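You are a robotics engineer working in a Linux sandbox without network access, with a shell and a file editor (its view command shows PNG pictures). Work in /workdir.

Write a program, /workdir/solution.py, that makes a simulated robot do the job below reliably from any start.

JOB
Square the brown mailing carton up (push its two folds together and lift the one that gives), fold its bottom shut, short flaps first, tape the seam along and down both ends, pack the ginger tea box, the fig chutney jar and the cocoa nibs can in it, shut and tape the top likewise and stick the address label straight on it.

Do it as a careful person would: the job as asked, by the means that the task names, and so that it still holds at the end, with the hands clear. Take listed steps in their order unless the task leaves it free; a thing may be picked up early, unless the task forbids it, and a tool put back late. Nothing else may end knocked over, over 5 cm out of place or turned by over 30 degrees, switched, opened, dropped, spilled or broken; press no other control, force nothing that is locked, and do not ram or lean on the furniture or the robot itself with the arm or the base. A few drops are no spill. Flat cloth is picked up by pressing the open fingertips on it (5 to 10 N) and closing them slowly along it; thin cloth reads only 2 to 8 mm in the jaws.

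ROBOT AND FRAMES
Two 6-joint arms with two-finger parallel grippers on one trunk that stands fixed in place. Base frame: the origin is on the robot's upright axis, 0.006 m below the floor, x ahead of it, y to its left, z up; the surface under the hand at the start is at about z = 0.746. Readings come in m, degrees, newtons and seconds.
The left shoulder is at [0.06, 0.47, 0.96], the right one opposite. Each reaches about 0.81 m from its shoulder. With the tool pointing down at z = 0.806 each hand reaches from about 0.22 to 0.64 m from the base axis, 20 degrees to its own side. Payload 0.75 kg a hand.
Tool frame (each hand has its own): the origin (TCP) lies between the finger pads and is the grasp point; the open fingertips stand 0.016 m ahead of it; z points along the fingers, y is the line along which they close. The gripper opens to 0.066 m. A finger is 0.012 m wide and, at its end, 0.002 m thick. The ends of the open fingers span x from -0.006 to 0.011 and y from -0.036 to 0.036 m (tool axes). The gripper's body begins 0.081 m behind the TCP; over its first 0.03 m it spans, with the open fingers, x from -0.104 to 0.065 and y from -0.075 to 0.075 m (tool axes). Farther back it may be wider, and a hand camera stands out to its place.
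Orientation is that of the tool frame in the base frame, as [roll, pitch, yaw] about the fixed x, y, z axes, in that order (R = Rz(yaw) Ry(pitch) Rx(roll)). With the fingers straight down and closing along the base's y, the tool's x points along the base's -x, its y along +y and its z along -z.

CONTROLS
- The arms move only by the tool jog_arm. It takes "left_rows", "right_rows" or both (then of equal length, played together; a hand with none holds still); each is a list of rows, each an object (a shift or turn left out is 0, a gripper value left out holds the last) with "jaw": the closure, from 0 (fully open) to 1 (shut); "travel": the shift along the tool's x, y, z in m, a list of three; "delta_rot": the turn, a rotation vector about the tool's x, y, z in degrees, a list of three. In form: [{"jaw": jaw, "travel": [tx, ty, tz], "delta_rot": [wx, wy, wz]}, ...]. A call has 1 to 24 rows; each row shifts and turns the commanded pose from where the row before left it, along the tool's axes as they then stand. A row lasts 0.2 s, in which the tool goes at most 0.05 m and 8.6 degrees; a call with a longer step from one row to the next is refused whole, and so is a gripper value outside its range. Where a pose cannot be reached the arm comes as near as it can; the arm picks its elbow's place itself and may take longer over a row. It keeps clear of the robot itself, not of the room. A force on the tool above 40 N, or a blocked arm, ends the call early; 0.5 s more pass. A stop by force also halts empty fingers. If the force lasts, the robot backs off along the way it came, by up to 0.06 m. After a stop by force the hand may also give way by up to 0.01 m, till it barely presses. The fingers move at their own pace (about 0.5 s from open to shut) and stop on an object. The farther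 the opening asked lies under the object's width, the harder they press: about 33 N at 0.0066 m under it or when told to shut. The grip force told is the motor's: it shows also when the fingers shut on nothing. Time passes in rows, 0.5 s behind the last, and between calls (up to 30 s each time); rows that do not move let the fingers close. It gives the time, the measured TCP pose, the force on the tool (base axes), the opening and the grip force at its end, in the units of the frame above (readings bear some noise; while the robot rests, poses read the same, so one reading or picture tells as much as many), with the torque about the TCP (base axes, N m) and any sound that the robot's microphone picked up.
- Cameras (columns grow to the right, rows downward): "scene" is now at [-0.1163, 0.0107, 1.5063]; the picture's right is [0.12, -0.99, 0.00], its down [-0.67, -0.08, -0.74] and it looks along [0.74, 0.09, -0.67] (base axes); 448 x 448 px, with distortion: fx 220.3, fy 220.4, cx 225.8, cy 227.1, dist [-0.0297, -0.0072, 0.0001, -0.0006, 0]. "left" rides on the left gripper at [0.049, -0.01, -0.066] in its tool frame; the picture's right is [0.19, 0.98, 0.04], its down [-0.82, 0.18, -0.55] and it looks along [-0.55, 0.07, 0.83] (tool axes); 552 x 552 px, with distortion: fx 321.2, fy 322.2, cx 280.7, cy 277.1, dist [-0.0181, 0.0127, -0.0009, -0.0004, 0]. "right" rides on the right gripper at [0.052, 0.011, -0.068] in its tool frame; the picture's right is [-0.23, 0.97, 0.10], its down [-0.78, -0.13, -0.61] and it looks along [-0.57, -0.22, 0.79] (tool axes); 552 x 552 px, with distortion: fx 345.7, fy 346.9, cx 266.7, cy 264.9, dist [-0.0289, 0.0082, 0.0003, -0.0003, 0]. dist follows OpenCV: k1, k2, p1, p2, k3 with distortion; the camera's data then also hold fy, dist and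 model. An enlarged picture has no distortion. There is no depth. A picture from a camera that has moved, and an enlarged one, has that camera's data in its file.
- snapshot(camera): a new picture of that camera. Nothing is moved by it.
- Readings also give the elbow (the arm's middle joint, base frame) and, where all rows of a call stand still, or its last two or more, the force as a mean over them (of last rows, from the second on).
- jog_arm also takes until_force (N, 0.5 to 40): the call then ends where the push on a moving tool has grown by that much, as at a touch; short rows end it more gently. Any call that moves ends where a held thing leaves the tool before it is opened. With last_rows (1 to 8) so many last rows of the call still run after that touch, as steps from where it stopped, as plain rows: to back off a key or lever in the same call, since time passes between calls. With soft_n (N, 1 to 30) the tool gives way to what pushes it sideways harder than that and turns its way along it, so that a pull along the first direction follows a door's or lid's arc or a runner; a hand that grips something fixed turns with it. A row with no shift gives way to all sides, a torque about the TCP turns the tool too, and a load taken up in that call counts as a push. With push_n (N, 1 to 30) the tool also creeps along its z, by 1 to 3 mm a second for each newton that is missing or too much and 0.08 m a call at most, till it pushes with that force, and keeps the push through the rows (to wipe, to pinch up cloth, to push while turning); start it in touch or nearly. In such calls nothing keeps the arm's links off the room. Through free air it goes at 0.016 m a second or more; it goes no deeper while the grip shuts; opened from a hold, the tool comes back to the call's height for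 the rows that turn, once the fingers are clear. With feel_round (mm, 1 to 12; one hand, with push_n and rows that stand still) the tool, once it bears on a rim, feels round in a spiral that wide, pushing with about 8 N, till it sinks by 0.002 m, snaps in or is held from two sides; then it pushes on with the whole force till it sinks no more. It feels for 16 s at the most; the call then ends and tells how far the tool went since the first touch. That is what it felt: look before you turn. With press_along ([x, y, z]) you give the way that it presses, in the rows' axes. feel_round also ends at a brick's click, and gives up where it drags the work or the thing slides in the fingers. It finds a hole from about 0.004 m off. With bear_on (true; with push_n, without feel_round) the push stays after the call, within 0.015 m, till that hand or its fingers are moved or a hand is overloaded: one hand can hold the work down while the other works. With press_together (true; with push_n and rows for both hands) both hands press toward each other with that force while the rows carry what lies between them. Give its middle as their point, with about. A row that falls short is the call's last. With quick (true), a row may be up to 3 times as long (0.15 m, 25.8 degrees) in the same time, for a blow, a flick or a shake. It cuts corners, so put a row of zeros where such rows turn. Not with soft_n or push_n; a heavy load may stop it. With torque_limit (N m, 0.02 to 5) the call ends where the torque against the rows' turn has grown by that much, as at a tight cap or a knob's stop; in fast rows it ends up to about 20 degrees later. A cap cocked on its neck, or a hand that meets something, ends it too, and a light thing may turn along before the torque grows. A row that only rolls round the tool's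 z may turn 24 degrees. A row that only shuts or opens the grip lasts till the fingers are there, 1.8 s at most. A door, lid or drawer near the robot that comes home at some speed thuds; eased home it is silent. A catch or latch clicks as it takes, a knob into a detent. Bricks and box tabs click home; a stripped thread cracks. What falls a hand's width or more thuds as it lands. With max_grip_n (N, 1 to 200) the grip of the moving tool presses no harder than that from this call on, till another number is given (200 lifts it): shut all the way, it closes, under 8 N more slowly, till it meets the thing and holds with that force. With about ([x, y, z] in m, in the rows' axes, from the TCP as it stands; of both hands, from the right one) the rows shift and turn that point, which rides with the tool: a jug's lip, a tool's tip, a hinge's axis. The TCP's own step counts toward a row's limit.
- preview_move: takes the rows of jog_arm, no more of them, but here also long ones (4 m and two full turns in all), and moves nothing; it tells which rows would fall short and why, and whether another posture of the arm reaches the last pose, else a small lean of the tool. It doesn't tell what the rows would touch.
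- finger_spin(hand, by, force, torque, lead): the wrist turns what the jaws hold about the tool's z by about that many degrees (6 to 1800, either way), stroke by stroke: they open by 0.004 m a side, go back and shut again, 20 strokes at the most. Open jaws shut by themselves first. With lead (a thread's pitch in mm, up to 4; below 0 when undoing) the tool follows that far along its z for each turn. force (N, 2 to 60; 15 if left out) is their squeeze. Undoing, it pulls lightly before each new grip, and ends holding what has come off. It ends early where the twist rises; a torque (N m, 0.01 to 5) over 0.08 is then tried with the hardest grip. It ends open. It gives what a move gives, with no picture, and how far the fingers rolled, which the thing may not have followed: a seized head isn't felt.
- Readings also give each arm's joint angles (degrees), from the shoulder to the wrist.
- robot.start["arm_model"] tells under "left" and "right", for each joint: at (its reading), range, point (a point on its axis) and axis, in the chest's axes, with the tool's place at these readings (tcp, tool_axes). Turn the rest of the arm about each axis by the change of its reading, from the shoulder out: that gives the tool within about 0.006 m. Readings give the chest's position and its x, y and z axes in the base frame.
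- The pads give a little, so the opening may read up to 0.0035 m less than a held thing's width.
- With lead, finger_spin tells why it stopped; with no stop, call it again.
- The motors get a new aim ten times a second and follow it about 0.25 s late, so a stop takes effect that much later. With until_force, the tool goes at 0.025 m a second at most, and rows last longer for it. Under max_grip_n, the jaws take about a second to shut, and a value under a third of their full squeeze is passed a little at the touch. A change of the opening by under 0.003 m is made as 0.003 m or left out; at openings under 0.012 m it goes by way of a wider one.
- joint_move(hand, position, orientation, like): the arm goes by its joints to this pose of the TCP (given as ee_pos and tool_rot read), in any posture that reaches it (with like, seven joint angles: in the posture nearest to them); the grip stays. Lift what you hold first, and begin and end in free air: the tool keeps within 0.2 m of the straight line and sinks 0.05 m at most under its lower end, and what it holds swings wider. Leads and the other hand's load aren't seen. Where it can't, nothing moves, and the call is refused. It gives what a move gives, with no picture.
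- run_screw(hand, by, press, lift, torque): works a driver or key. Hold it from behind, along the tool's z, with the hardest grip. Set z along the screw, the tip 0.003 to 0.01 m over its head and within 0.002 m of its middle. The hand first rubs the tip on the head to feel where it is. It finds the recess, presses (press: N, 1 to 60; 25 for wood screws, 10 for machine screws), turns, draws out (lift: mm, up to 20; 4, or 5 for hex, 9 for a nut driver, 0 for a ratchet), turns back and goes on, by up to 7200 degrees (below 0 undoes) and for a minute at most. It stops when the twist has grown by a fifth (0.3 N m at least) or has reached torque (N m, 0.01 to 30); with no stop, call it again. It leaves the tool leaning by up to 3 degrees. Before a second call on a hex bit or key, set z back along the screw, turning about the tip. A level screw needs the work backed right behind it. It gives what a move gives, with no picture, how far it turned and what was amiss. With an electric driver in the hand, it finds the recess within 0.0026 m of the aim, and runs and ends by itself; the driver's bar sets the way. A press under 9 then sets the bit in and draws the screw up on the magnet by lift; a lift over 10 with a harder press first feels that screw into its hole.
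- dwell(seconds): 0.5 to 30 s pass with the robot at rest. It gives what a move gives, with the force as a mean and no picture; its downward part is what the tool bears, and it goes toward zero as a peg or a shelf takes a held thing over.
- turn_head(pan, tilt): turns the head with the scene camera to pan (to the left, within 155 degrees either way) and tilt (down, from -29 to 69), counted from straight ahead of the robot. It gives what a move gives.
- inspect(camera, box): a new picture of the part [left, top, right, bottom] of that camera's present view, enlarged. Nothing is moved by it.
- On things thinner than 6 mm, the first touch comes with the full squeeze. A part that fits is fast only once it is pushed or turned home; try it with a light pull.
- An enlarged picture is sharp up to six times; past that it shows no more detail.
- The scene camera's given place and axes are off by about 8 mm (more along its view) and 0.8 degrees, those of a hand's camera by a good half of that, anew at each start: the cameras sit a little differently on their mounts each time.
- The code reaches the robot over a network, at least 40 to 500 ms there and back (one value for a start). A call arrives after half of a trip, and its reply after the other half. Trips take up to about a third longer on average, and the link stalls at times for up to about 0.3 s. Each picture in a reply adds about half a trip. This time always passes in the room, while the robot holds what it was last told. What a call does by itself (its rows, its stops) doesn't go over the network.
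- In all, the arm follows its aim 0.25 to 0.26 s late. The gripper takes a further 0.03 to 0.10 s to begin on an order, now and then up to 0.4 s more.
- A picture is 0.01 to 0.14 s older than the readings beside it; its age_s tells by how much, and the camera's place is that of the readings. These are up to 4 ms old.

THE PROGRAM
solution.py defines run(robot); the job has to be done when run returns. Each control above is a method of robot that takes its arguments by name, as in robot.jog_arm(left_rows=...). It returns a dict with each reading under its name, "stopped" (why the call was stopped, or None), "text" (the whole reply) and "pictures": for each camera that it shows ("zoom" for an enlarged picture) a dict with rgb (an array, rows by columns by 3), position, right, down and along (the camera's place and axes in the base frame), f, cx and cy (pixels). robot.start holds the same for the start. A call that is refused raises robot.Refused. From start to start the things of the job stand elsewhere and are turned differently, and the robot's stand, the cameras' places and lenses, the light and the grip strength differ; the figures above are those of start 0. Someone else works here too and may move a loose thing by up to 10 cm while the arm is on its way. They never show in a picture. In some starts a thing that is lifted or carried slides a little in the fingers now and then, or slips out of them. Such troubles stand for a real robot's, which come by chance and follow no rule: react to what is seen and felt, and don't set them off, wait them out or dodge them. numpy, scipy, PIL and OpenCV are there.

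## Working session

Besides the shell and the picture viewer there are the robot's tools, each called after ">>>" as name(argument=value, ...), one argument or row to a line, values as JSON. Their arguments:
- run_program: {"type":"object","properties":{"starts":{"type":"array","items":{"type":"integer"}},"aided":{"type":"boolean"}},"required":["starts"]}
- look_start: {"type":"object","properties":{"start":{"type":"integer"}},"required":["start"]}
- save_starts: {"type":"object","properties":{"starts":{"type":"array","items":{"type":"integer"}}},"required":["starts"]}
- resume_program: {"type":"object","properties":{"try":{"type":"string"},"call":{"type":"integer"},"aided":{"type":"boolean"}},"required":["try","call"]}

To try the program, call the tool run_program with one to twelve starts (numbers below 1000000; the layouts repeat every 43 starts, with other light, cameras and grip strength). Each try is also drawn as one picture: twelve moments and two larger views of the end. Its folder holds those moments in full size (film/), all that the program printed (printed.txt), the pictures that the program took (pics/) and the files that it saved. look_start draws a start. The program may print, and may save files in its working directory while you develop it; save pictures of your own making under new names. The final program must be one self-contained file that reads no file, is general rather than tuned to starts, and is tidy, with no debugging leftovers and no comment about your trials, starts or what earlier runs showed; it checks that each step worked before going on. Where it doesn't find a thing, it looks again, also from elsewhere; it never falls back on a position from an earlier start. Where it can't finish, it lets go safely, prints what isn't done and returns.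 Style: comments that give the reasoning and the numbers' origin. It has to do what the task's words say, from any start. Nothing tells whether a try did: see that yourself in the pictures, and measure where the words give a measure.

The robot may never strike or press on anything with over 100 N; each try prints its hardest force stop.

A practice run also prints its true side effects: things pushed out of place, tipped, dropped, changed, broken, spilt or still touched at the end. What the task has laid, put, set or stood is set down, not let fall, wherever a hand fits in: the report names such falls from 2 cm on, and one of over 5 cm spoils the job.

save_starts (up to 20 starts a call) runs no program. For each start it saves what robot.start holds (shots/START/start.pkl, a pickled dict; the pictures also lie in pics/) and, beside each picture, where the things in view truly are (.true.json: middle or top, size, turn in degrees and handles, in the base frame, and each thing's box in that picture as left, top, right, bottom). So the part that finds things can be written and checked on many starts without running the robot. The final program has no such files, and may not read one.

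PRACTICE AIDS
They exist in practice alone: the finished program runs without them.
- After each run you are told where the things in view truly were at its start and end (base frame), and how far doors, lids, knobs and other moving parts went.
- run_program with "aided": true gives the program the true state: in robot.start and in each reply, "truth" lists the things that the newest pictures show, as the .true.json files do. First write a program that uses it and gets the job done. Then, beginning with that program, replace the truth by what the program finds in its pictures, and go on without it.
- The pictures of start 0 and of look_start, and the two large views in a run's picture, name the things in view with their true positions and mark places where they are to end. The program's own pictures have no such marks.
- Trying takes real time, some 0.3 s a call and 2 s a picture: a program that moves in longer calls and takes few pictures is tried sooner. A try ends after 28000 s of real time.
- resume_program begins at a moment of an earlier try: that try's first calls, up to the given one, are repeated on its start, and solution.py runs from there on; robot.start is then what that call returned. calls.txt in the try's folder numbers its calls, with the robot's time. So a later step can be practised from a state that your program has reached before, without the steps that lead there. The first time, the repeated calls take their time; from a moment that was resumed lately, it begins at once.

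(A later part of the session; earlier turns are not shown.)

```bash
cd /workdir && cat src/9_job.py
```

```text
# ----------------------------------------------------------------------------------- the job

class Job:
    """The steps. Each checks what it has done, and can be begun again after a Trouble."""

    def __init__(self, robot):
        self.rig = Rig(robot)
        self.scene = Scene(self.rig)
        self.left, self.right = self.rig.arms
        self.work = None        # the spot where the carton is to stand
        self.tilts = itertools.cycle((33, 25, 40))      # of the hand that raises it, try by try
        self.gun_home = None    # where the tape gun belongs
        self.grasp = SAGGED     # the hand's pose in the gun's frame
        self.way_back = None    # down to where the thing in the hand came from

    def stages(self):
        return [('find the things', self.scene.survey),
                ('square the carton up', self.square_up), ('stand it up', self.stand_up),
                ('fold the bottom shut', self.fold), ('tape the bottom', self.tape),
                ('lay the carton down', self.lay_down), ('set it upright', self.set_upright),
                *[(f'pack the {name}', self.pack) for name in PACKING],
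                ('fold the top shut', self.fold), ('tape the top', self.tape), ('stick the label on', self.label)]

    def persist(self, step, tries=4):
        for _ in range(tries - 1):
            try:
                return step()
            except Trouble as trouble:
                print(f'Trying again, as {trouble}.')
                self.let_go()
        return step()

    def let_go(self):
        """Backs the hands off, puts what they hold back where it came from, and parks them."""
        for arm in self.rig.arms[::-1]:
            with contextlib.suppress(Trouble):
                self.rig.go(arm, arm.pose, above(arm.pose @ Pose(-.02 * Z), .04), step=.01)
                self.rig.anchor(arm)
                for _ in range(5):
                    if arm.clearance(arm.q, self.scene.blocks())[0] < .01:
                        self.rig.go(arm, above(arm.aim @ Pose(-.008 * Z), .02), step=.01)
        for arm in self.rig.arms:
            with contextlib.suppress(Trouble):
                if len(arm.load) and arm.width > .003:
                    self.put_down(arm, *self.way_back)
                arm.hold()
                self.scene.park(arm)

    def enter(self, arm, ways, width=None, touched=(), enough=AMPLE):
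        """Chooses one of the ways, which may touch the things `touched`, and goes to its start."""
        choice = arm.choose(ways, BODY + self.scene.blocks(*touched), enough=enough, width=width)
        if choice.margin < -.004:
            raise Trouble(f'the {arm.side} hand has no room or no reach for its way')
        self.scene.travel(arm, choice.path[0], width)
        return choice.way

    def enter_carton(self, arm, ways, width=None, enough=AMPLE):
        return self.enter(arm, self.scene.carton.pose @ ways, width, [self.scene.carton], enough)

    def hover(self, arm, thing, ways):
        """Goes to the start of one of the ways (in a thing's frame) and has another look, as someone
        may have moved the thing meanwhile. Gives the way that it has chosen."""
        for _ in range(4):
            planned = thing.pose
            way = self.enter(arm, planned @ ways, WIDE, [thing], .01)
            self.scene.find(thing, arm)
            if apart(planned, thing.pose) < .015:
                return planned.inverse() @ way
        raise Trouble(f'the {thing.name} does not stay in one place')

    def pick(self, arm, good, grasps):
        way = self.hover(arm, good, descents(grasps))
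        grasp, way, half = as_held(good, way[-1]), good.pose @ way, good.blocks()[0][1]
        self.rig.go(arm, *way[1:], step=.012)
        self.grip(arm, good, good.seen.width, 12)
        balls = np.array([(x, 0, z, half[1]) for x in (half[1] - half[0], half[0] - half[1]) for z in (.02, .04)])
        arm.hold(carried(balls, grasp), 1)
        self.way_back = good, [way]
        self.rig.go(arm, *way[1::-1], step=.015)
        return grasp

    def grip(self, arm, thing, width, force):
        self.rig.jaws(arm, 0, force)
        if not .7 * width < arm.width < 1.2 * width:
            self.rig.jaws(arm, WIDE)
            raise Trouble(f'the jaws did not close on the {thing.name}')

    def put_down(self, arm, thing, ways, gap=.03, into=None):
        """Sets what the hand holds down along one of the ways, with a light push so that it does
        not fall, opens by `gap` and comes back. Gives the hand's pose down there."""
        way = self.enter(arm, ways, touched=[thing, into], enough=.008)
        self.rig.go(arm, *way[1:-1], way[-1].shifted(ZERO, -Z * (1 + arm.weight)), step=.009)
        if arm.width < .01:
            raise Trouble(f'the {thing.name} has slipped out of the hand')
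        self.rig.jaws(arm, arm.width + gap)
        arm.hold()
        self.rig.go(arm, above(way[-1], .02), *[pose for pose in way[::-1] if pose.p[2] > way[-1].p[2] + .05], step=.015)
        return way[-1]

    def bring(self, good, keep_clear=NOTHING):
        """Takes an article to a free place outside the balls `keep_clear`."""
        def ways(grasp):
            return [place @ descents([grasp])[0] for place in places]

        # The jaws span the box one way only, so whatever stands at its sides has to go first.
        sides = np.array([(*good.pose @ vec(0, y, .05), .016) for y in (-.036, .036)])
        for other in self.scene.goods:
            if good.turned and other is not good and in_way(other, sides):
                self.bring(other, np.vstack([keep_clear, sides]))
        places = places_for(self.scene, good, keep_clear, self.work.pose)
        blocks, plans = BODY + self.scene.blocks(good), []
        for arm, tilt in itertools.product(self.rig.arms, (0, 18, 32)):
            grasps = goods_grasps(good, tilt)
            pick = arm.choose(good.pose @ descents(grasps), blocks, width=WIDE, enough=.01)
            if pick.margin > 0:
                options = ways(as_held(good, good.pose.inverse() @ pick.way[-1]))
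                put = arm.choose(options, blocks, enough=.008, width=WIDE)
                plans.append((min(pick.margin, put.margin, .008) - 1e-5 * options.index(put.way), arm, grasps))
        if not plans:
            raise Trouble(f'no hand can take the {good.name}')
        _, arm, grasps = max(plans, key=lambda plan: plan[0])
        self.scene.park(self.rig.other(arm))
        grasp = self.pick(arm, good, grasps)
        good.seen.pose = self.put_down(arm, good, ways(grasp)) @ grasp.inverse()
        self.scene.find(good, arm)

    def clear(self, balls):
        """Moves the loose things that are among the balls."""
        scene = self.scene
        if in_way(scene.gun, balls):
            place = place_for_gun(scene, balls)
            self.take_gun()
            self.lay_gun(place)
        for good in sorted(scene.goods, key=lambda good: -good.pose.p[1]):
            if in_way(good, balls):
                self.bring(good, balls)

    def drag(self, goal, force):
        """Slides the flat carton, with a hand near each fold. If the left one does not reach it
        yet, the right one brings the left fold nearer."""
        scene, here = self.scene, self.scene.carton.pose
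        ways = {self.left: dragging(.03 - END, ((0, 20), (20, 35))), self.right: dragging(.17)}
        if self.left.choose(here @ ways[self.left], BODY + scene.blocks(scene.carton), width=0).margin < 0:
            ways = {self.right: dragging(.05 - END) + dragging(0) + dragging(SIDE)}
            scene.park(self.left)
        hands = {arm: here.inverse() @ self.enter_carton(arm, options, 0, .008)[1] for arm, options in ways.items()}
        if self.unmoved():
            self.rig.trace({arm: [here @ above(pose, .015), here @ pose] for arm, pose in hands.items()}, .012)
            pull = 3 * unit(goal.p - here.p) - force * Z
            self.rig.trace({arm: [(spot @ pose).shifted(ZERO, pull) for spot in here.toward(goal, (.1, .4, .7, 1))]
                            + [goal @ pose, goal @ above(pose, .09)] for arm, pose in hands.items()}, .012)
            scene.carton.seen.pose = goal
            scene.find(scene.carton)

    def unmoved(self):
        """Another look at the carton when the hands have come: someone may have moved it meanwhile."""
        before = self.scene.carton.seen
        if self.scene.spot(self.scene.carton) and apart(before.pose, self.scene.carton.pose) > .012:
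            return False
        self.scene.carton.seen = before     # that view was the freer one
        return True

    def make_room(self):
        """Clears the way and slides the flat carton till it can be opened. Ends with the hands
        over its folds, and gives their ways."""
        scene = self.scene
        self.work = self.work or working_spot(scene)
        for count in range(7):
            spot = opening_spot(scene, .005 + .002 * count)
            self.clear(np.vstack([spot.balls, self.work.balls]))
            if spot.pose is not scene.carton.pose:
                self.drag(spot.pose, min(7 + count, 11))
                continue
            ways = [self.enter_carton(arm, [way], WIDE) for arm, way in zip(self.rig.arms, opening())]
            if self.unmoved():
                return ways
        raise Trouble('the carton does not come to where it can be opened')

    def expect(self, state):
        """Checks that the carton has come into a new state. Away from where the hands have left it,
        other edges may mimic that state, so there the old one has to fit worse."""
        scene = self.scene
        seen = scene.sight(state)
        if seen.quality > SURE and apart(seen.pose, state.pose) < .04:
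            scene.carton, state.seen = state, seen
            return
        if state.model is scene.carton.model or scene.sight(scene.carton).quality < max(seen.quality, FAINT):
            scene.carton = state
        scene.find(scene.carton)
        if scene.carton is not state:
            raise Trouble('the carton has stayed as it was')

    def lying(self, pose, near):
        return Thing('carton', lying_carton, lying_room, pose, 20, skew=(70, 105), near=(near, near))

    def standing(self, pose, rim, **folds):
        folds = folds or dict.fromkeys(('left', 'right', 'near', 'far'), (-15, 15))
        return Thing('carton', standing_carton, standing_room, pose, 20, rim=(rim, rim), skew=(72, 102), **folds)

    def square_up(self):
        rig, scene = self.rig, self.scene
        ways = self.make_room()
        frame, hands = scene.carton.pose, functools.partial(raising, tilt=next(self.tilts))
        start = max(FLAT, getattr(scene.carton.seen, 'skew', FLAT) - 1.5)
        rig.both(frame @ [hands(start, gap=.008)], step=.01)
        # The left hand gives way a little, so that its joints' friction helps it to hold.
        touch, frame = frame @ Pose(X * .004), frame @ Pose(X * -.002)
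        rig.both([touch @ hands(start, 3), frame @ hands(start, SQUEEZE)], step=.003)
        rig.both(frame @ [hands(angle, SQUEEZE) for angle in (2.3, 3, 4, 5, 6, 8, *np.linspace(10, 102.5, 38)) if angle > start])
        rig.go(self.left, *ways[0][-2:])
        # Card springs back by some 45 degrees, so it is bent past square by as much.
        rig.go(self.right, *[frame @ hands(angle, SQUEEZE)[1] for angle in np.linspace(105, 134, 12)])
        rig.call('dwell', seconds=4)
        back = [frame @ hands(angle)[1].shifted(X * WIDTH * (cos(125) - cos(134))) for angle in range(125, 80, -5)]
        rig.go(self.right, *back, back[-1].shifted(frame.R @ (.05, 0, .06)))
        scene.carton.sizes['skew'] = FLAT, 50     # if it has slipped, it stays partly raised
        self.expect(self.lying(frame @ Pose(X * .015), -TUBE))

    def roll(self, roll, result):
        """Takes the carton between the hands, rolls it over and sets it down as the Thing `result`."""
        rig, scene = self.rig, self.scene
        before, after, angle = roll
        seen = scene.carton.seen
        lean = X * cos(seen.skew) * (before.p[2] if scene.carton.model is lying_carton else before.p[1])
        ways = rolling(seen.pose @ before.shifted(lean), result.pose @ after, angle)
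        pairs = [*zip(*[self.enter(*choice, [scene.carton]) for choice in zip(rig.arms, ways, (WIDE, 0))])]
        rig.both(pairs[1:2])
        rig.both(pairs[2:3], step=.005)
        rig.both(pairs[3:-3], step=.015)
        rig.both(pairs[-3:-1], step=.007)
        rig.both(pairs[-1:])
        self.expect(result)

    def stand_up(self):
        self.roll(STAND_UP, self.standing(self.work.pose, BOTTOM_UP))

    def lay_down(self):
        self.roll(LAY_DOWN, self.lying(self.work.pose @ ON_ITS_SIDE, -WALL / 2))

    def set_upright(self):
        self.roll(SET_UPRIGHT, self.standing(self.work.pose, UPRIGHT))

    def settle(self, slack):
        """Slides the standing carton back to its spot if it has strayed, which also squares it."""
        seen = self.scene.carton.seen
        if apart(seen.pose, self.work.pose) > slack or abs(seen.skew - 90) > 6:
            result, axis = copy.deepcopy(self.scene.carton), Pose(Z * (seen.rim - .028))
            result.seen.pose = self.work.pose
            self.roll((axis, axis, 0), result)

    def see_flaps(self):
        scene = self.scene
        scene.carton = self.standing(scene.carton.pose, scene.carton.seen.rim, near=(-15, 90), far=(-15, 90))
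        scene.find(scene.carton)
        return scene.carton.seen

    def fold_three(self, frame, rim):
        """Both short flaps at once, so that their pushes cancel. The right hand then wedges them
        down while the left one folds the near flap, which locks them."""
        rig, left, right = self.rig, self.left, self.right
        folder, _ = (frame.R.T @ self.enter_carton(arm, ways, WIDE, .01)[0].R for arm, ways in zip(rig.arms, folding(rim)))
        rig.both(zip(*frame @ [sweeping(short_flap, rim, -1, folder), sweeping(short_flap, rim, 1, WEDGE)]))
        rig.go(right, *frame @ [wedging(rim, -.001, (-2, 0, -1.5)), wedging(rim, .016, -2.5 * Z)], step=.004)
        off = short_flap(rim, -1, folder, 60, .02)
        rig.go(left, *frame @ [short_flap(rim, -1, folder, 80), off], step=.01)
        rig.go(left, *frame @ [off.shifted((-.04, 0, .06)), *sweeping(long_flap, rim, -1, folder)], width=0)
        rig.jaws(right, .04)
        rig.go(right, *frame @ [wedging(rim, -.095), wedging(rim, -.11).shifted(.06 * X)])
        rig.go(left, *frame @ closing(long_flap, rim, -1, folder)[::-1])

    def fold_far_flap(self, frame, rim):
        """It takes some 5 N, more than friction holds the carton with, so the right hand backs it."""
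        rig, left, right = self.rig, self.left, self.right
        far, near = (self.enter_carton(*choice, .01) for choice in zip(rig.arms, folding(rim)[2:], (0, WIDE)))
        flap = long_flap, rim, 1, frame.R.T @ far[0].R
        rig.go(right, *near[1:])
        rig.jaws(right, BACKING_JAWS, 12)
        rig.go(left, *frame @ (sweeping(*flap) + closing(*flap)[::-1]))
        rig.go(left, left.aim.shifted(frame.R @ (-.08, 0, .02)))
        rig.jaws(right, WIDE)
        rig.go(right, *near[::-1], near[0].shifted(frame.R @ (.13, .04, .06)))

    def fold(self):
        self.see_flaps()
        self.settle(.015)
        before = self.scene.carton.seen
        if before.near < 30:
            self.fold_three(before.pose, before.rim)
        self.fold_far_flap(before.pose, before.rim)
        # Once folded, the far flap is seen edge on and may be missed; it has given way if the carton has not.
        after = self.see_flaps()
        if after.near < 30 or after.far < 30 and apart(before.pose, after.pose) > .025:
            raise Trouble('the carton has slid away from under the fingers')

    def take_gun(self):
        gun, right = self.scene.gun, self.right
        way = self.hover(right, gun, gun_ways())
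        way, self.gun_home = gun.pose @ way, self.gun_home or gun.pose
        self.rig.go(right, above(way[-1], .04), way[-1], step=.012)
        # Under the full grip it would stop somewhere short of sagging all the way.
        self.grip(right, gun, .022, 16)
        self.hold_gun(SAGGED)
        self.rig.go(right, *way[-2::-1], step=.012)
        self.rig.jaws(right, 0)

    def lay_gun(self, place):
        self.gauge_gun()
        self.put_down(self.right, self.scene.gun, place @ gun_ways(self.grasp), WIDE)
        self.scene.gun.seen.pose = place
        self.scene.find(self.scene.gun, self.right)

    def hold_gun(self, grasp):
        self.grasp, self.way_back = grasp, (self.scene.gun, self.scene.gun.pose @ gun_ways(grasp))
        self.right.hold(carried(GUN_BALLS, grasp), 3.4, grasp.inverse() @ ROLL, grasp.inverse() @ ROLLER, .23)

    def gauge_gun(self):
        """Measures how the gun sits in the jaws, holding it so that the camera looks across them."""
        scene, right = self.scene, self.right
        self.enter(right, [[standing((x, y, scene.table + z), yaw) @ Pose(R=turn('y', slope) @ turn('x', 90)) @ self.grasp]
                           for slope, yaw, z, y, x in lattice((112, 100), (-70, -85), (.3, .42), (-.5, -.42), (.4, .45))],
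                   touched=[scene.gun])
        outline = Outline(held_gun, right.pose @ self.grasp.inverse() @ IN_JAWS, x=.03, y=.035, yaw=20, flex=6)
        seen = outline.fit([scene.zoom(outline.extent)])
        if seen.quality > .4:
            self.hold_gun(IN_JAWS @ seen.pose.inverse() @ right.pose)

    def roll_tape(self, run, inward, harder=0, sound='rip', anew=False):
        """Takes the gun through a run, pressing `inward` by some notches `harder` than planned. Tape
        sticks only where the roller bears on it, and is heard every 20 mm or so. If it is not, adds
        a notch: at the run's end, which lays the slack tape too, or all `anew`. Gives the notches."""
        for harder in range(harder, harder + 5):
            since = len(self.rig.sounds)
            way = [pose.shifted(.0012 * harder * inward, pose.push + .4 * harder * inward) for pose in run]
            self.rig.go(self.right, *self.scene.carton.pose @ way, step=.005)
            if any(word in self.rig.sounds[since:] for word in (sound, 'snap')):
                return harder
            run = run if anew else run[-1:]
        raise Trouble('the tape does not stick')

    def lay_strip(self):
        """Tells whether the strip has run in one piece from the right wall to down the left one."""
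        rig, scene, left, right = self.rig, self.scene, self.left, self.right
        frame, rim = scene.carton.pose, scene.carton.seen.rim
        rig.go(left, *self.enter_carton(left, straddling(rim), WIDE)[1:], step=.008)
        options = [taping(rim, self.grasp, flattest) for flattest in (42, 45, 48)]
        ways = [frame @ sum(runs.values(), []) for runs in options]
        runs = options[ways.index(self.enter(right, ways, touched=[scene.carton, scene.gun], enough=.001))]
        rig.go(right, frame @ runs['near'][1], step=.012)
        harder = self.roll_tape(runs['right end'], -X, anew=True)
        harder = self.roll_tape(runs['right edge'], -X, harder)
        rig.sounds = ''
        harder = self.roll_tape(runs['right seam'], -Z, harder)
        # The tape holds the flaps by now, so the left hand can get out of its path.
        rig.go(left, above(left.aim, .04).shifted(frame.R @ (-.04, 0, 0)))
        rig.go(left, *self.enter_carton(left, cornering(rim), 0, .006)[1:], step=.008)
        for pose in runs['left seam']:
            harder = self.roll_tape([pose], -Z, harder)
        rig.go(right, *frame @ runs['left edge'], step=.005)
        harder = self.roll_tape(runs['left wall'], X)
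        whole = 'snap' not in rig.sounds
        harder = self.roll_tape(runs['left end'], X, harder)
        jammed = (right.pose @ right.point - right.aim @ right.point)[2] > .02
        if not rig.sounds.endswith('snap'):
            self.roll_tape(runs['cut'], X, harder, 'snap')
        rig.go(right, *frame @ runs['away'], step=.012)
        rig.go(left, above(left.aim, .05))
        return whole and not jammed

    def tape(self):
        scene = self.scene
        rim = self.see_flaps().rim
        way = scene.carton.pose @ sum(taping(rim, SAGGED, 45).values(), [])
        self.settle(.03 if self.right.choose([way], BODY).margin > 0 else .008)
        self.take_gun()
        self.gauge_gun()
        if self.grasp.p[2] > SAGGED.p[2] + .012:
            raise Trouble('the gun has slid out to the fingertips')
        whole = self.lay_strip()
        scene.carton = Thing('carton', taped_carton, taped_room, scene.carton.pose, 20, rim=(rim, rim), skew=(82, 98))
        self.lay_gun(scene.gun.pose if scene.goods else self.gun_home)
        scene.find(scene.carton)
        if not whole:
            raise Trouble('the tape has not run in one piece')

    def pack(self):
        scene, right = self.scene, self.right
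        good = scene.goods[0]
        grasps = packing_grasps(good)
        if right.choose(good.pose @ descents(grasps), BODY + scene.blocks(good), width=WIDE).margin < .002:
            self.bring(good)
        scene.park(self.left)
        grasp = self.pick(right, good, grasps)
        self.put_down(right, good, [scene.carton.pose @ packing(good.name, grasp)], .008, scene.carton)
        scene.goods.remove(good)
        scene.find(scene.carton)

    def take_label(self):
        """Peels the label off and brings it over the carton. Gives the way to lay it."""
        rig, scene, left = self.rig, self.scene, self.left

        def margin(pinch):
            return min(.008, *(left.choose(thing.pose @ ways, BODY + scene.blocks(thing), width=0).margin
                               for thing, ways in ((scene.feeder, peeling(pinch)), (scene.carton, [labelling(pinch)]))))

        scene.park(left)
        scene.find(scene.feeder)
        pinch = max(PINCHES, key=margin)
        way = self.enter(left, scene.feeder.pose @ peeling(pinch), LABEL_JAWS, [scene.feeder], .004)
        rig.go(left, *way[1:3], step=.006)
        rig.jaws(left, 0)
        rig.go(left, *way[3:], step=.005)
        left.hold(LABEL_BALLS)
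        way = self.enter_carton(left, [labelling(pinch)])
        if self.label_at(scene.feeder.pose @ standing((0, LABEL_EDGE + LABEL_LENGTH / 2, FEEDER_TOP), 90)).quality > SURE:
            raise Trouble('the label has stayed on the feeder')
        return way

    def label_at(self, frame):
        return self.scene.look(Thing('label', label, None, frame, 20), frame, .03, 20)

    def label(self):
        rig, scene, left, right = self.rig, self.scene, self.left, self.right
        way, frame = self.take_label(), scene.carton.pose
        self.enter_carton(right, [[dabbing(.11, .09), dabbing(-.05)]], .045)
        rig.go(left, *way[1:4], step=.004)
        rig.go(right, *frame @ [dabbing(.01, .03), dabbing(.01, .01), dabbing(.01)], step=.008)
        rig.go(left, above(way[3], .005), width=.014)
        left.hold()
        rig.go(left, *way[4:], step=.006)
        # Stroking would take the light carton along, so the label is dabbed down.
        rig.go(right, *frame @ [dabbing(x, height) for x in (.01, .03, .048, -.01, -.03, -.048) for height in (.01, 0, .01)],
               step=.008)
        for arm in (right, left):
            scene.park(arm)
        scene.find(scene.carton)
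        seen = self.label_at(scene.carton.pose @ LABEL_PLACE)
        if seen.quality < SURE or abs(seen.pose.yaw - scene.carton.pose.yaw) > 6:
            raise Trouble('the label is not to be seen straight on the carton')


def run(robot):
    job = Job(robot)
    stages = job.stages()
    try:
        while stages:
            job.persist(stages[0][1])
            del stages[0]
        print('The carton is packed, taped and labelled.')
    except Trouble as trouble:
        job.let_go()
        print(f'Stopped, as {trouble}. Not done: {", ".join(name for name, _ in stages)}.')
```

```bash
cd /workdir && cat src/2_arms.py src/8_plan.py
```

```text
# -------------------------------------------------------------------------------------- arms

# The chain of the arm model: the upper arm is cranked, and the three wrist axes meet in a point.
UPPER_ARM, CRANK, FOREARM, HAND = .3058, 11.24, .3, .1998
JOINT_LOW = vec(-175, -104, 2, -175, -105, -175)
JOINT_HIGH = vec(175, 70, 160, 175, 126, 175)
# How the soft joints lag behind their motors' aim: stiffness (N m / rad), the angle that
# friction holds back, and per m of lever of the arm's own weight, the droop and further friction.
STIFFNESS = vec(150, 265, 227, 78, 37, 10)
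FRICTION = vec(.19, .25, .46, .24, .26, .2)
DROOP, DRAG = vec(0, 2, 1.25, 5, 3, 0), vec(0, 1.4, 0, 0, 0, 0)

# The fingers end in an edge along the tool's x: its middle, and its corners on the hand's slim
# and bulky sides. Then the back of a shut finger, 0.02 m from its end.
TIP, HEEL, TOE = vec(.003, 0, .016), vec(.009, 0, .016), vec(-.003, 0, .016)
KNUCKLE = vec(.005, .011, -.004)
WIDE, AMPLE = .066, .02
NOTHING = np.zeros((0, 4))
# The hand as balls (x, y, z, radius): the rail, the camera, the housing on the bulky side with
# its bracket, the motor. Then one finger, with y counted outwards from its pad.
HAND_BALLS = np.array([(.002, y, -.086, .027) for y in (-.055, -.028, 0, .028, .055)] + [
    (.052, 0, -.08, .022), (-.09, 0, -.118, .035), (-.045, 0, -.12, .025),
    (0, 0, -.125, .036), (0, 0, -.165, .04), (0, 0, -.2, .045)])
FINGER_BALLS = np.array([(.003, .002, .011, .005), (.003, .005, -.004, .01),
                         (.003, .009, -.025, .016), (.002, .01, -.052, .026)])
# The robot's own plate, and the foot of each arm on it.
BODY = [block(Pose(), (-.2, -.61, .75), (.182, .61, .835))] + [
    block(Pose((.06, y, .8)), (-half, -half, 0), (half, half, height))
    for y in (.47, -.47) for half, height in ((.075, .12), (.055, .19))]


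class Arm:
    """One arm: its kinematics, its bulk and what its motors were last told."""

    def __init__(self, side):
        self.side = side
        sign = 1 if side == 'left' else -1
        self.mirror = vec(-sign, 1, 1, -sign, 1, -sign)
        self.told = Pose((.06, .47 * sign, .96))
        self.shoulder = self.told       # how the arm truly stands, from the calibration
        self.offset = np.zeros(6)       # true angles less the readings, likewise
        self.seat = Pose()              # how its camera sits, likewise
        self.read = np.zeros(6)         # the last readings
        self.motors = np.zeros(6)       # the angles that the motors aim at
        self.q = np.zeros(6)            # the true angles that this is meant to give
        self.slide = np.zeros(6)        # which way each joint last moved, -1 to 1
        self.push = ZERO
        self.width = WIDE               # the jaws' opening as read
        self.hold()

    def hold(self, balls=NOTHING, weight=0, middle=ZERO, point=TIP, give=0):
        """Notes what the hand carries (tool frame), the point with which it then pushes, and how
        far a push twists it between the jaws (rad / N m); the other way round it wedges tight."""
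        self.load, self.weight, self.middle, self.point, self.give = balls, weight, middle, point, give

    def links(self, q):
        """Elbow, wrist, the tool's axes and the six joint axes, for one posture or many."""
        waist = self.shoulder.R @ turn('z', q[..., 0])
        elbow = self.shoulder.p + waist @ turn('y', q[..., 1] + CRANK) @ Z * UPPER_ARM
        fore = waist @ turn('y', q[..., 1] + q[..., 2]) @ turn('z', q[..., 3])
        R = fore @ turn('y', q[..., 4]) @ turn('z', q[..., 5])
        axes = np.stack([waist @ Z, waist @ Y, waist @ Y, fore @ Z, fore @ Y, R @ Z], -2)
        return elbow, elbow + fore @ Z * FOREARM, R, axes

    def pose_at(self, q):
        _, wrist, R, _ = self.links(q)
        return Pose(wrist + R @ Z * HAND, R)

    @property
    def aim(self):
        """Where the hand is meant to be."""
        return self.pose_at(self.q).shifted(ZERO, self.push)

    @property
    def pose(self):
        """Where the hand is."""
        return self.pose_at(self.read + self.offset)

    def as_told(self, q):
        """The pose that the robot itself takes these angles to give."""
        return self.told @ self.shoulder.inverse() @ self.pose_at(q)

    def camera(self, told, read):
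        """Where the hand's camera truly was, from its told place at these readings."""
        return self.pose_at(read + self.offset) @ self.as_told(read).inverse() @ told @ self.seat

    def travel_left(self, q):
        motors = q - self.offset
        return np.minimum(motors - JOINT_LOW, JOINT_HIGH - motors).min(-1)

    def solve(self, poses, bend):
        """The postures along a way, elbow up and with the wrist bent to the side `bend` (1 or -1).
        With them, how far the way keeps from a stretched arm, a joint's end and a straight wrist
        (where two joints whirl), on the scale of a clearance: 2 mm for a degree."""
        R = self.shoulder.R.T @ np.array([pose.R for pose in poses])
        x, y, z = (self.shoulder.inverse() @ np.array([pose.p for pose in poses]) - R[..., 2] * HAND).T
        span = np.sqrt(x * x + y * y + z * z)
        slope, waist = atan2(np.hypot(x, y), z), atan2(y, x)
        upper, lower = (np.degrees(np.arccos(np.clip((a * a + span * span - b * b) / (2 * a * span), -1, 1)))
                        for a, b in ((UPPER_ARM, FOREARM), (FOREARM, UPPER_ARM)))
        W = turn('y', -slope - lower) @ turn('z', -waist) @ R
        q = np.column_stack([waist, slope - upper - CRANK, upper + lower + CRANK,
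                             atan2(bend * W[:, 1, 2], bend * W[:, 0, 2]),
                             bend * atan2(np.hypot(W[:, 0, 2], W[:, 1, 2]), W[:, 2, 2]),
                             atan2(bend * W[:, 2, 1], -bend * W[:, 2, 0])])
        leap = np.abs(np.diff(q, axis=0)).max(initial=0)
        angle = min(self.travel_left(q).min() - 2, np.abs(q[:, 4]).min() - 4, 130 - leap)
        return q, min(.002 * angle, .595 - span.max())

    def balls(self, q, width=None, load=None):
        """Middles and radii of the balls round the load, fingers, hand, forearm and upper arm."""
        elbow, wrist, R, _ = self.links(np.atleast_2d(q))
        finger = FINGER_BALLS + vec(0, (self.width if width is None else width) / 2, 0, 0)
        hand = np.vstack([self.load if load is None else load,
                          finger, finger * vec(1, -1, 1, 1), HAND_BALLS])
        along = np.linspace(.2, 1, 5)[:, None]
        middles = [wrist[:, None] + (hand[:, :3] + Z * HAND) @ R.transpose(0, 2, 1),
                   wrist[:, None] + (elbow - wrist)[:, None] * along,
                   elbow[:, None] + (self.shoulder.p - elbow)[:, None] * along[:3]]
        return np.concatenate(middles, 1), np.r_[hand[:, 3], np.full(8, .045)]

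    def clearance(self, q, blocks, other=None, **bulk):
        """For each posture, the gap to the blocks, to the other arm and to its own links."""
        middles, radii = self.balls(q, **bulk)
        # The last eleven balls are the wrist and the links: four adjoin the hand, and one the foot.
        gap = (distance_to(blocks, middles) - radii)[:, :-1].min(1)
        pairs = [(middles[:, :-11], radii[:-11], middles[:, -7:], radii[-7:] - .01)]
        if other:
            pairs.append((middles, radii, *other.balls(other.q)))
        for a, ra, b, rb in pairs:
            apart = np.sqrt(((a[:, :, None] - b[:, None]) ** 2).sum(-1)) - ra[:, None] - rb
            gap = np.minimum(gap, apart.min((1, 2)))
        return gap

    def choose(self, ways, blocks, other=None, enough=AMPLE, **bulk):
        """Of several ways (lists of poses) the first with enough to spare in reach and room, or else
        the one with the most: its margin, the way and its postures."""
        best = None
        for way in ways:
            options = [self.solve(way, bend) for bend in (1, -1)]
            for path, margin in sorted(options, key=lambda option: np.abs(option[0][0] - self.q).max()):
                if best is None or margin > best.margin:
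                    margin = min(margin, self.clearance(path, blocks, other, **bulk).min(), AMPLE)
                    if best is None or margin > best.margin:
                        best = SimpleNamespace(margin=margin, way=way, path=path)
            if best.margin >= enough:
                break
        return best

    def lag(self, q, push):
        """By how much the joints rest short of their motors' aim."""
        elbow, wrist, R, axes = self.links(q)
        origins = np.array([self.shoulder.p, self.shoulder.p, elbow, wrist, wrist, wrist])
        pushing, bearing = (np.cross(axes, wrist + R @ (Z * HAND + point) - origins) @ force
                            for point, force in ((self.point, push), (self.middle, Z * self.weight)))
        flex = (pushing + bearing) / STIFFNESS + vec(0, 0, 0, 0, 0, self.give * max(pushing[5], 0))
        lever = (np.outer([1.6, 1.6, 0, 0, 0, 0], elbow - self.shoulder.p)
                 + np.outer([1.2, 1.2, 1.2, 0, 0, 0], wrist - elbow) + R @ Z * .05)
        lever = np.cross(axes, lever) @ Z
        return np.degrees(flex) + DROOP * lever + (FRICTION + DRAG * abs(lever)) * self.slide

    def lead(self, q, push):
        """Notes the next posture and gives the motors' aim that makes up for the joints' lag."""
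        # Friction takes its full value within a tenth of a degree.
        self.slide = np.clip(self.slide + 10 * (q - self.q), -1, 1)
        self.q, self.push = q, push
        return q - self.offset + self.lag(q, push)

    def row(self, motors):
        """The jog_arm row that takes the commanded pose on to these angles."""
        step = self.pose_at(self.motors).inverse() @ self.pose_at(motors)
        self.motors = motors
        return {'travel': step.p.tolist(), 'delta_rot': twist_of(step.R).tolist()}

    def rows_between(self, a, b):
        """How many rows a step takes, a little under jog_arm's 0.05 m and 8.6 degrees each."""
        step = self.pose_at(a).inverse() @ self.pose_at(b)
        return max(norm(step.p) / .045, norm(twist_of(step.R)) / 7.8, np.abs(b - a).max() / 9)

    def restart(self):
        """After a stop, the robot commands the pose that it has measured."""
        self.motors, self.q = self.read, self.read + self.offset
        self.slide, self.push = np.zeros(6), ZERO


class Rig:
    """Moves the two arms."""

    def __init__(self, robot):
        self.robot = robot
        self.arms = self.left, self.right = Arm('left'), Arm('right')
        self.sounds = ''
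        self.dice = np.random.default_rng(0)
        self.note(robot.start)
        for arm in self.arms:
            arm.restart()

    def other(self, arm):
        return self.right if arm is self.left else self.left

    def note(self, reply):
        for arm in self.arms:
            if arm.side + '_joint angles' in reply:
                arm.read = np.delete(reply[arm.side + '_joint angles'], 2) * arm.mirror
                arm.width = reply[arm.side + '_grip_width']
        self.sounds += ''.join(line for line in reply['text'].splitlines() if 'heard' in line)
        return reply

    def call(self, control, **arguments):
        try:
            return self.note(getattr(self.robot, control)(**arguments))
        except self.robot.Refused as refusal:
            raise Trouble(f'{control} was refused: {refusal}') from None

    def anchor(self, arm):
        """Rows are relative; a joint_move on the spot makes the commanded pose a known one."""
        arm.restart()
        arm.motors = arm.lead(arm.q, ZERO)
        pose = arm.as_told(arm.motors)
        self.call('joint_move', hand=arm.side, position=pose.p.tolist(),
                  orientation=Rotation.from_matrix(pose.R).as_euler('xyz', degrees=True).tolist(),
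                  like=np.insert(arm.motors * arm.mirror, 2, 0).tolist())

    def play(self, paths, width=None, **options):
        """Plays {arm: [(posture, push), ...]} together, an entry a row where the limits allow."""
        rows = {arm: [] for arm in paths}
        for entries in zip(*paths.values()):
            legs = [(arm, arm.motors, arm.lead(*entry)) for arm, entry in zip(paths, entries)]
            parts = 1 + int(max(arm.rows_between(a, b) for arm, a, b in legs))
            for arm, a, b in legs:
                rows[arm] += [arm.row(a + (b - a) * (k + 1) / parts) for k in range(parts)]
        if width is not None:
            for arm in paths:
                rows[arm][0]['jaw'] = float(np.clip(1 - width / WIDE, 0, 1))
        for first in range(0, max(map(len, rows.values())), 24):
            reply = self.call('jog_arm', **options,
                              **{arm.side + '_rows': rows[arm][first:first + 24] for arm in paths})
            if reply['stopped']:
                for arm in paths:
                    arm.restart()
                raise Trouble(f'a move was stopped: {reply["stopped"]}')
            if 'out of reach' in reply['text']:
                break
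        if 'out of reach' in reply['text'] or any(np.abs(arm.read - arm.motors).max() > 25 for arm in paths):
            for arm in paths:
                self.anchor(arm)
            raise Astray('an arm could not follow its way')

    def trace(self, ways, step=.02, width=None):
        """Takes {arm: [pose, ...]} along straight lines, in step; `step` is the way per row."""
        lines = {arm: [arm.aim] for arm in ways}
        for poses in zip(*ways.values()):
            legs = [(lines[arm][-1], pose) for arm, pose in zip(ways, poses)]
            # A turn counts like the way of a point 0.15 m out; a push grows by 3 N a row at most.
            count = 1 + int(max(max(norm(b.p - a.p) / step, norm(b.push - a.push) / 3,
                                    norm(twist_of(a.R.T @ b.R)) / min(6, 380 * step))
                                for a, b in legs))
            for arm, (a, b) in zip(ways, legs):
                lines[arm] += a.toward(b, np.arange(1, count + 1) / count)
        paths = {}
        for arm, line in lines.items():
            path, margin = arm.solve(line, np.sign(arm.q[4]))
            if margin < -.006:
                raise Trouble(f'the {arm.side} arm cannot reach along its way')
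            paths[arm] = [(q, pose.push) for q, pose in zip(path, line)][1:]
        self.play(paths, width)

    def go(self, arm, *poses, **how):
        self.trace({arm: poses}, **how)

    def both(self, pairs, **how):
        self.trace(dict(zip(self.arms, zip(*pairs))), **how)

    def jaws(self, arm, width, force=200):
        self.play({arm: [(arm.q, arm.push)]}, width, max_grip_n=force)

    def route(self, arm, goal, blocks):
        """A clear path by the joints: straight, or else by way of one raised posture near each end."""
        def line(a, b):
            return np.linspace(a, b, 2 + int(np.abs((b - a) * vec(2, 2, 2, 1, 1, 1)).max() / 5))

        def gaps(path):
            return arm.clearance(path, blocks, self.other(arm))

        # Keep 2.5 cm off everything; near an end that is closer, no closer than that end.
        ends = np.array([arm.q, goal])
        end_gaps = gaps(ends) - .003

        def clear(a, b):
            path = line(a, b)
            from_ends = np.abs(path[:, None] - ends).max(-1)
            return (gaps(path) > np.minimum(.025, (end_gaps + .0007 * from_ends).min(1))).all()

        if clear(*ends):
            return list(ends)
        exits = [[end] for end in ends]
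        for spread in (6, 12, 20, 30, 45):
            for end, found in zip(ends, exits):
                for _ in range(10):
                    via = end + spread * (self.dice.normal(size=6) * vec(1, .5, .7, 1, 1, 1)
                                          - vec(0, 1, 0, 0, 0, 0))
                    if arm.travel_left(via) > 5 and via[2] > 25 and via[1] > -50 and clear(end, via):
                        found.append(via)
            ways = sorted(([arm.q, a, b, goal] for a, b in itertools.product(*exits)),
                          key=lambda way: norm(np.diff(way, axis=0), axis=1).sum())
            for way in ways[:20] + ways[20::1 + len(ways) // 40]:
                if clear(way[1], way[2]):
                    return way
        raise Trouble(f'the {arm.side} arm finds no clear way')

    def travel(self, arm, goal, blocks, width=None, tries=3):
        """Takes the arm to a posture through free air, easing in and out; slower with a load."""
        corners = self.route(arm, goal, blocks)
        fine = np.vstack([np.linspace(a, b, 8) for a, b in zip(corners, corners[1:])])
        length = np.cumsum([0] + [arm.rows_between(a, b) for a, b in zip(fine, fine[1:])])
        time = np.linspace(0, 1, 3 + int(length[-1] * (2.2 if len(arm.load) else 1.4)))[1:]
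        done = (time - np.sin(2 * np.pi * time) / 20) * length[-1]
        path = np.column_stack([ramp(done, length, joint) for joint in fine.T])
        try:
            self.play({arm: [(q, ZERO) for q in path]}, width)
        except Astray:
            # Where the wrist passes through straight, the robot may lose track; go on from there.
            if tries == 1:
                raise
            self.travel(arm, goal, blocks, width, tries - 1)
# -------------------------------------------------------------------- choosing where to work

def points_in(blocks):
    return np.vstack([pose @ lattice(*[np.linspace(-h, h, 2 + int(h / .017)) for h in half])
                      for pose, half in blocks])


def gap_to(blocks, balls):
    return (distance_to(blocks, balls[:, :3]) - balls[:, 3]).min(initial=1)


def swept_by(arm, path, *bulk):
    middles, radii = arm.balls(path, *bulk)
    return np.vstack([np.column_stack([posture, radii]) for posture in middles])


def in_way(thing, balls):
    return gap_to(thing.blocks(), balls) < .008


def apart(a, b):
    """How far two places are from each other; a turn counts like the way of the carton's end."""
    return norm(a.p - b.p) + END * np.radians(abs(wrapped(a.yaw - b.yaw)))


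def best_spot(scene, spots, cost, foot, shapes, needs, enough):
    """The spot for the carton with the most room and reach to spare, less its cost.

    Given in the spot's frame, the points `foot` have to be on the table and the blocks `shapes`
    have to be free; each of `needs` is an arm, the ways of which it has to manage one, its jaws'
    width and its load. Loose things in the way only count against a spot, as they can be moved.
    Gives the pose, its margin, and the balls that carton and arms take up near the table.
    """
    loose = {scene.gun: .014, **{good: .0015 for good in scene.goods}}
    fixed, body = scene.blocks(scene.carton, *loose), points_in(shapes)
    best = SimpleNamespace(score=-1, margin=-1)
    for spot in sorted(spots, key=cost):
        least, points = max(best.score + cost(spot), -.002), spot @ body
        if least >= enough:
            break
        margin = min(enough, scene.on_table(spot @ foot) + .01, distance_to(fixed, points).min() + .01,
                     distance_to(BODY, points[body[:, 2] > .02]).min(initial=1))
        balls = [np.column_stack([points, np.zeros(len(points))])]
        for arm, ways, width, load in needs:
            if margin > least:
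                choice = arm.choose(spot @ ways, BODY + fixed, enough=enough, width=width, load=load)
                margin = min(margin, choice.margin)
                balls.append(swept_by(arm, choice.path, width, load))
        if margin > least:
            balls = np.vstack(balls)
            balls = balls[balls[:, 2] - balls[:, 3] < scene.table + .11]
            score = margin - cost(spot) - sum(bother for thing, bother in loose.items() if in_way(thing, balls))
            if score > best.score:
                best = SimpleNamespace(pose=spot, score=score, margin=margin, balls=balls)
    if best.margin < -.002:
        raise Trouble('there is no spot with room enough to work on the carton')
    return best


def rolling_needs(arms, start, roll, end, part=slice(None)):
    return [(arm, [way[part] for way in ways], width, NOTHING)
            for arm, ways, width in zip(arms, rolling(start @ roll[0], end @ roll[1], roll[2]), (WIDE, 0))]


def working_spot(scene):
    """Where the standing carton is folded, taped, turned over, packed and labelled. The tape gun
    leaves the least choice: it needs the seam some 0.17 m to the left of the right shoulder."""
    left, right = arms = scene.rig.arms
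    grasp, needs = SAGGED, []
    for rim in (BOTTOM_UP, UPRIGHT):
        needs += [(right, [sum(taping(rim, grasp).values(), [])], .022, carried(GUN_BALLS, grasp)),
                  (left, cornering(rim), 0, NOTHING), (left, straddling(rim), WIDE, NOTHING)]
        needs += [(arm, ways, WIDE, NOTHING) for arm, ways in zip(arms * 2, folding(rim))]
    needs += rolling_needs(arms, Pose(), STAND_UP, Pose(), slice(-5, None))
    needs += rolling_needs(arms, Pose(), LAY_DOWN, ON_ITS_SIDE) + rolling_needs(arms, ON_ITS_SIDE, SET_UPRIGHT, Pose())
    needs += [(right, [packing(good.name, packing_grasps(good)[0])], WIDE, NOTHING) for good in scene.goods]
    needs += [(left, [labelling(PINCHES[0])], 0, NOTHING)]
    spots = [standing((x, y, scene.table), yaw) for x, y, yaw in
             lattice(np.arange(.32, .47, .015), np.arange(-.32, -.1, .015), range(-96, -60, 4))]
    # The gun may be laid aside for a time, but in the end it needs its own place again.
    right_end = lattice((END,), (-SIDE, 0, SIDE), (.03,))
    spots = [spot for spot in spots if distance_to(scene.gun.blocks(), spot @ right_end).min() > .03]
    peels = [swept_by(left, left.choose([scene.feeder.pose @ way], BODY).path, 0, NOTHING)
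             for pinch in PINCHES for way in peeling(pinch)]

    @functools.cache
    def crowding(spot):
        """By how much the carton would be in the way of the hand that takes the label."""
        carton = [block(spot, (-END, -SIDE, 0), (END, SIDE, UPRIGHT + 2 * CARD))]
        return max(0, .006 - max(gap_to(carton, balls) for balls in peels))

    return best_spot(scene, spots, crowding, lattice((-END, END), (-SIDE, SIDE), (0,)),
                     [block(Pose(), (-END, -SIDE - .02, 0), (END, TUBE - .015, .18))], needs, AMPLE)


def dragging(x, angles=((90, 0), (180, 0), (0, 0))):
    """Ways to press on the flat carton, which is 0.008 m thick at its left fold and 0.012 m
    from its first crease on."""
    hands = [touching((x, 0, ramp(x, (-.08, .04), (.008, .012))), tool(*hand), HEEL, -6 * Z) for hand in angles]
    return [[above(pose, .09), pose] for pose in hands]


def opening_spot(scene, bother):
    """Where the flat carton can be squared up, and then be taken between the hands: where it is,
    unless it can slide straight to a spot that is better by more than `bother`."""
    here, flat, arms = scene.carton.pose, flat_room(None), scene.rig.arms
    fixed, body = scene.feeder.blocks() + scene.leaflet.blocks(), points_in(flat)

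    def swept(spot):
        return np.vstack([pose @ body for pose in here.toward(spot, (0, .33, .66, 1))])

    def cost(spot):
        return 0 if spot is here else bother + .03 * apart(spot, here)

    least = min(.006, distance_to(fixed, here @ body).min() - .001)
    spots = [standing(here.p + (x, y, 0), yaw)
             for x, y, yaw in lattice(np.arange(-.12, .1, .015), np.arange(-.09, .22, .015), range(-104, -75, 7))]
    spots = [here] + [spot for spot in spots if distance_to(fixed, swept(spot)).min() > least]
    needs = [(arm, [way], WIDE, NOTHING) for arm, way in zip(arms, opening())]
    needs += rolling_needs(arms, Pose(X * .015), STAND_UP, Pose(), slice(4))
    best = best_spot(scene, spots, cost, lattice((-END, END + .05), (-WALL / 2, WALL / 2), (0,)),
                     flat + [block(Pose(), (-END - .06, -TUBE, .05), (END + WIDTH, TUBE, WIDTH))], needs, .013)
    best.balls = np.vstack([best.balls, np.pad(swept(best.pose), ((0, 0), (0, 1)))])
    return best


def places_for(scene, good, keep_clear, work):
    """Free places for an article, outside the balls `keep_clear` and a finger's room from the other
    goods. Those come first from which the right hand can pack it into a carton at `work`."""
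    right, others = scene.rig.right, scene.blocks(good)
    goods = [part for other in scene.goods if other is not good for part in other.blocks()]
    carton = [block(work, (-END, -SIDE, 0), (END, SIDE, UPRIGHT + FLAP))]
    radius = norm(good.blocks()[0][1][:2]) if good.turned else good.seen.width / 2
    ranked = []
    for point in lattice(np.arange(.24, .66, .02), np.arange(-.6, .4, .02), (scene.table,)):
        column = point + np.outer((0, .03, .06), Z)
        place = standing(point, atan2(*(point - right.shoulder.p)[1::-1]))
        if (scene.on_table([point]) > .03 and distance_to(BODY + others, column).min() > radius + .02
                and distance_to(goods, column).min() > radius + .04 and gap_to(good.blocks(place), keep_clear) > .02):
            far = norm(point - right.shoulder.p)
            margin = -1 if far > .72 else right.choose(place @ descents(packing_grasps(good)), width=WIDE, load=NOTHING,
                                                       blocks=BODY + carton + scene.blocks(good, scene.carton)).margin
            ranked.append((.001 * far - np.clip(margin, .003, .015), place))
    ranked.sort(key=lambda entry: entry[0])
    return [place @ standing(ZERO, yaw) for _, place in ranked for yaw in range(0, 360, 180 if good.turned else 60)]


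def place_for_gun(scene, keep_clear):
    """The nearest free place for the tape gun, outside the balls `keep_clear`."""
    gun, others = scene.gun, BODY + scene.blocks(scene.gun)
    body, foot = points_in(gun_room(None)), np.array([ROLL, ROLLER, HANDLE])
    places = [standing(gun.pose.p + (x, y, 0), gun.pose.yaw + yaw)
              for x, y, yaw in lattice(np.arange(-.2, .21, .025), np.arange(-.25, .11, .025), range(-180, 180, 20))]
    for place in sorted(places, key=lambda place: apart(place, gun.pose)):
        if (scene.on_table(place @ foot) > .005 and distance_to(others, place @ body).min() > .02
                and gap_to(gun.blocks(place), keep_clear) > .018
                and scene.rig.right.choose(place @ gun_ways(), others, width=WIDE).margin > .008):
            return place
    raise Trouble('there is no free place for the tape gun')
```

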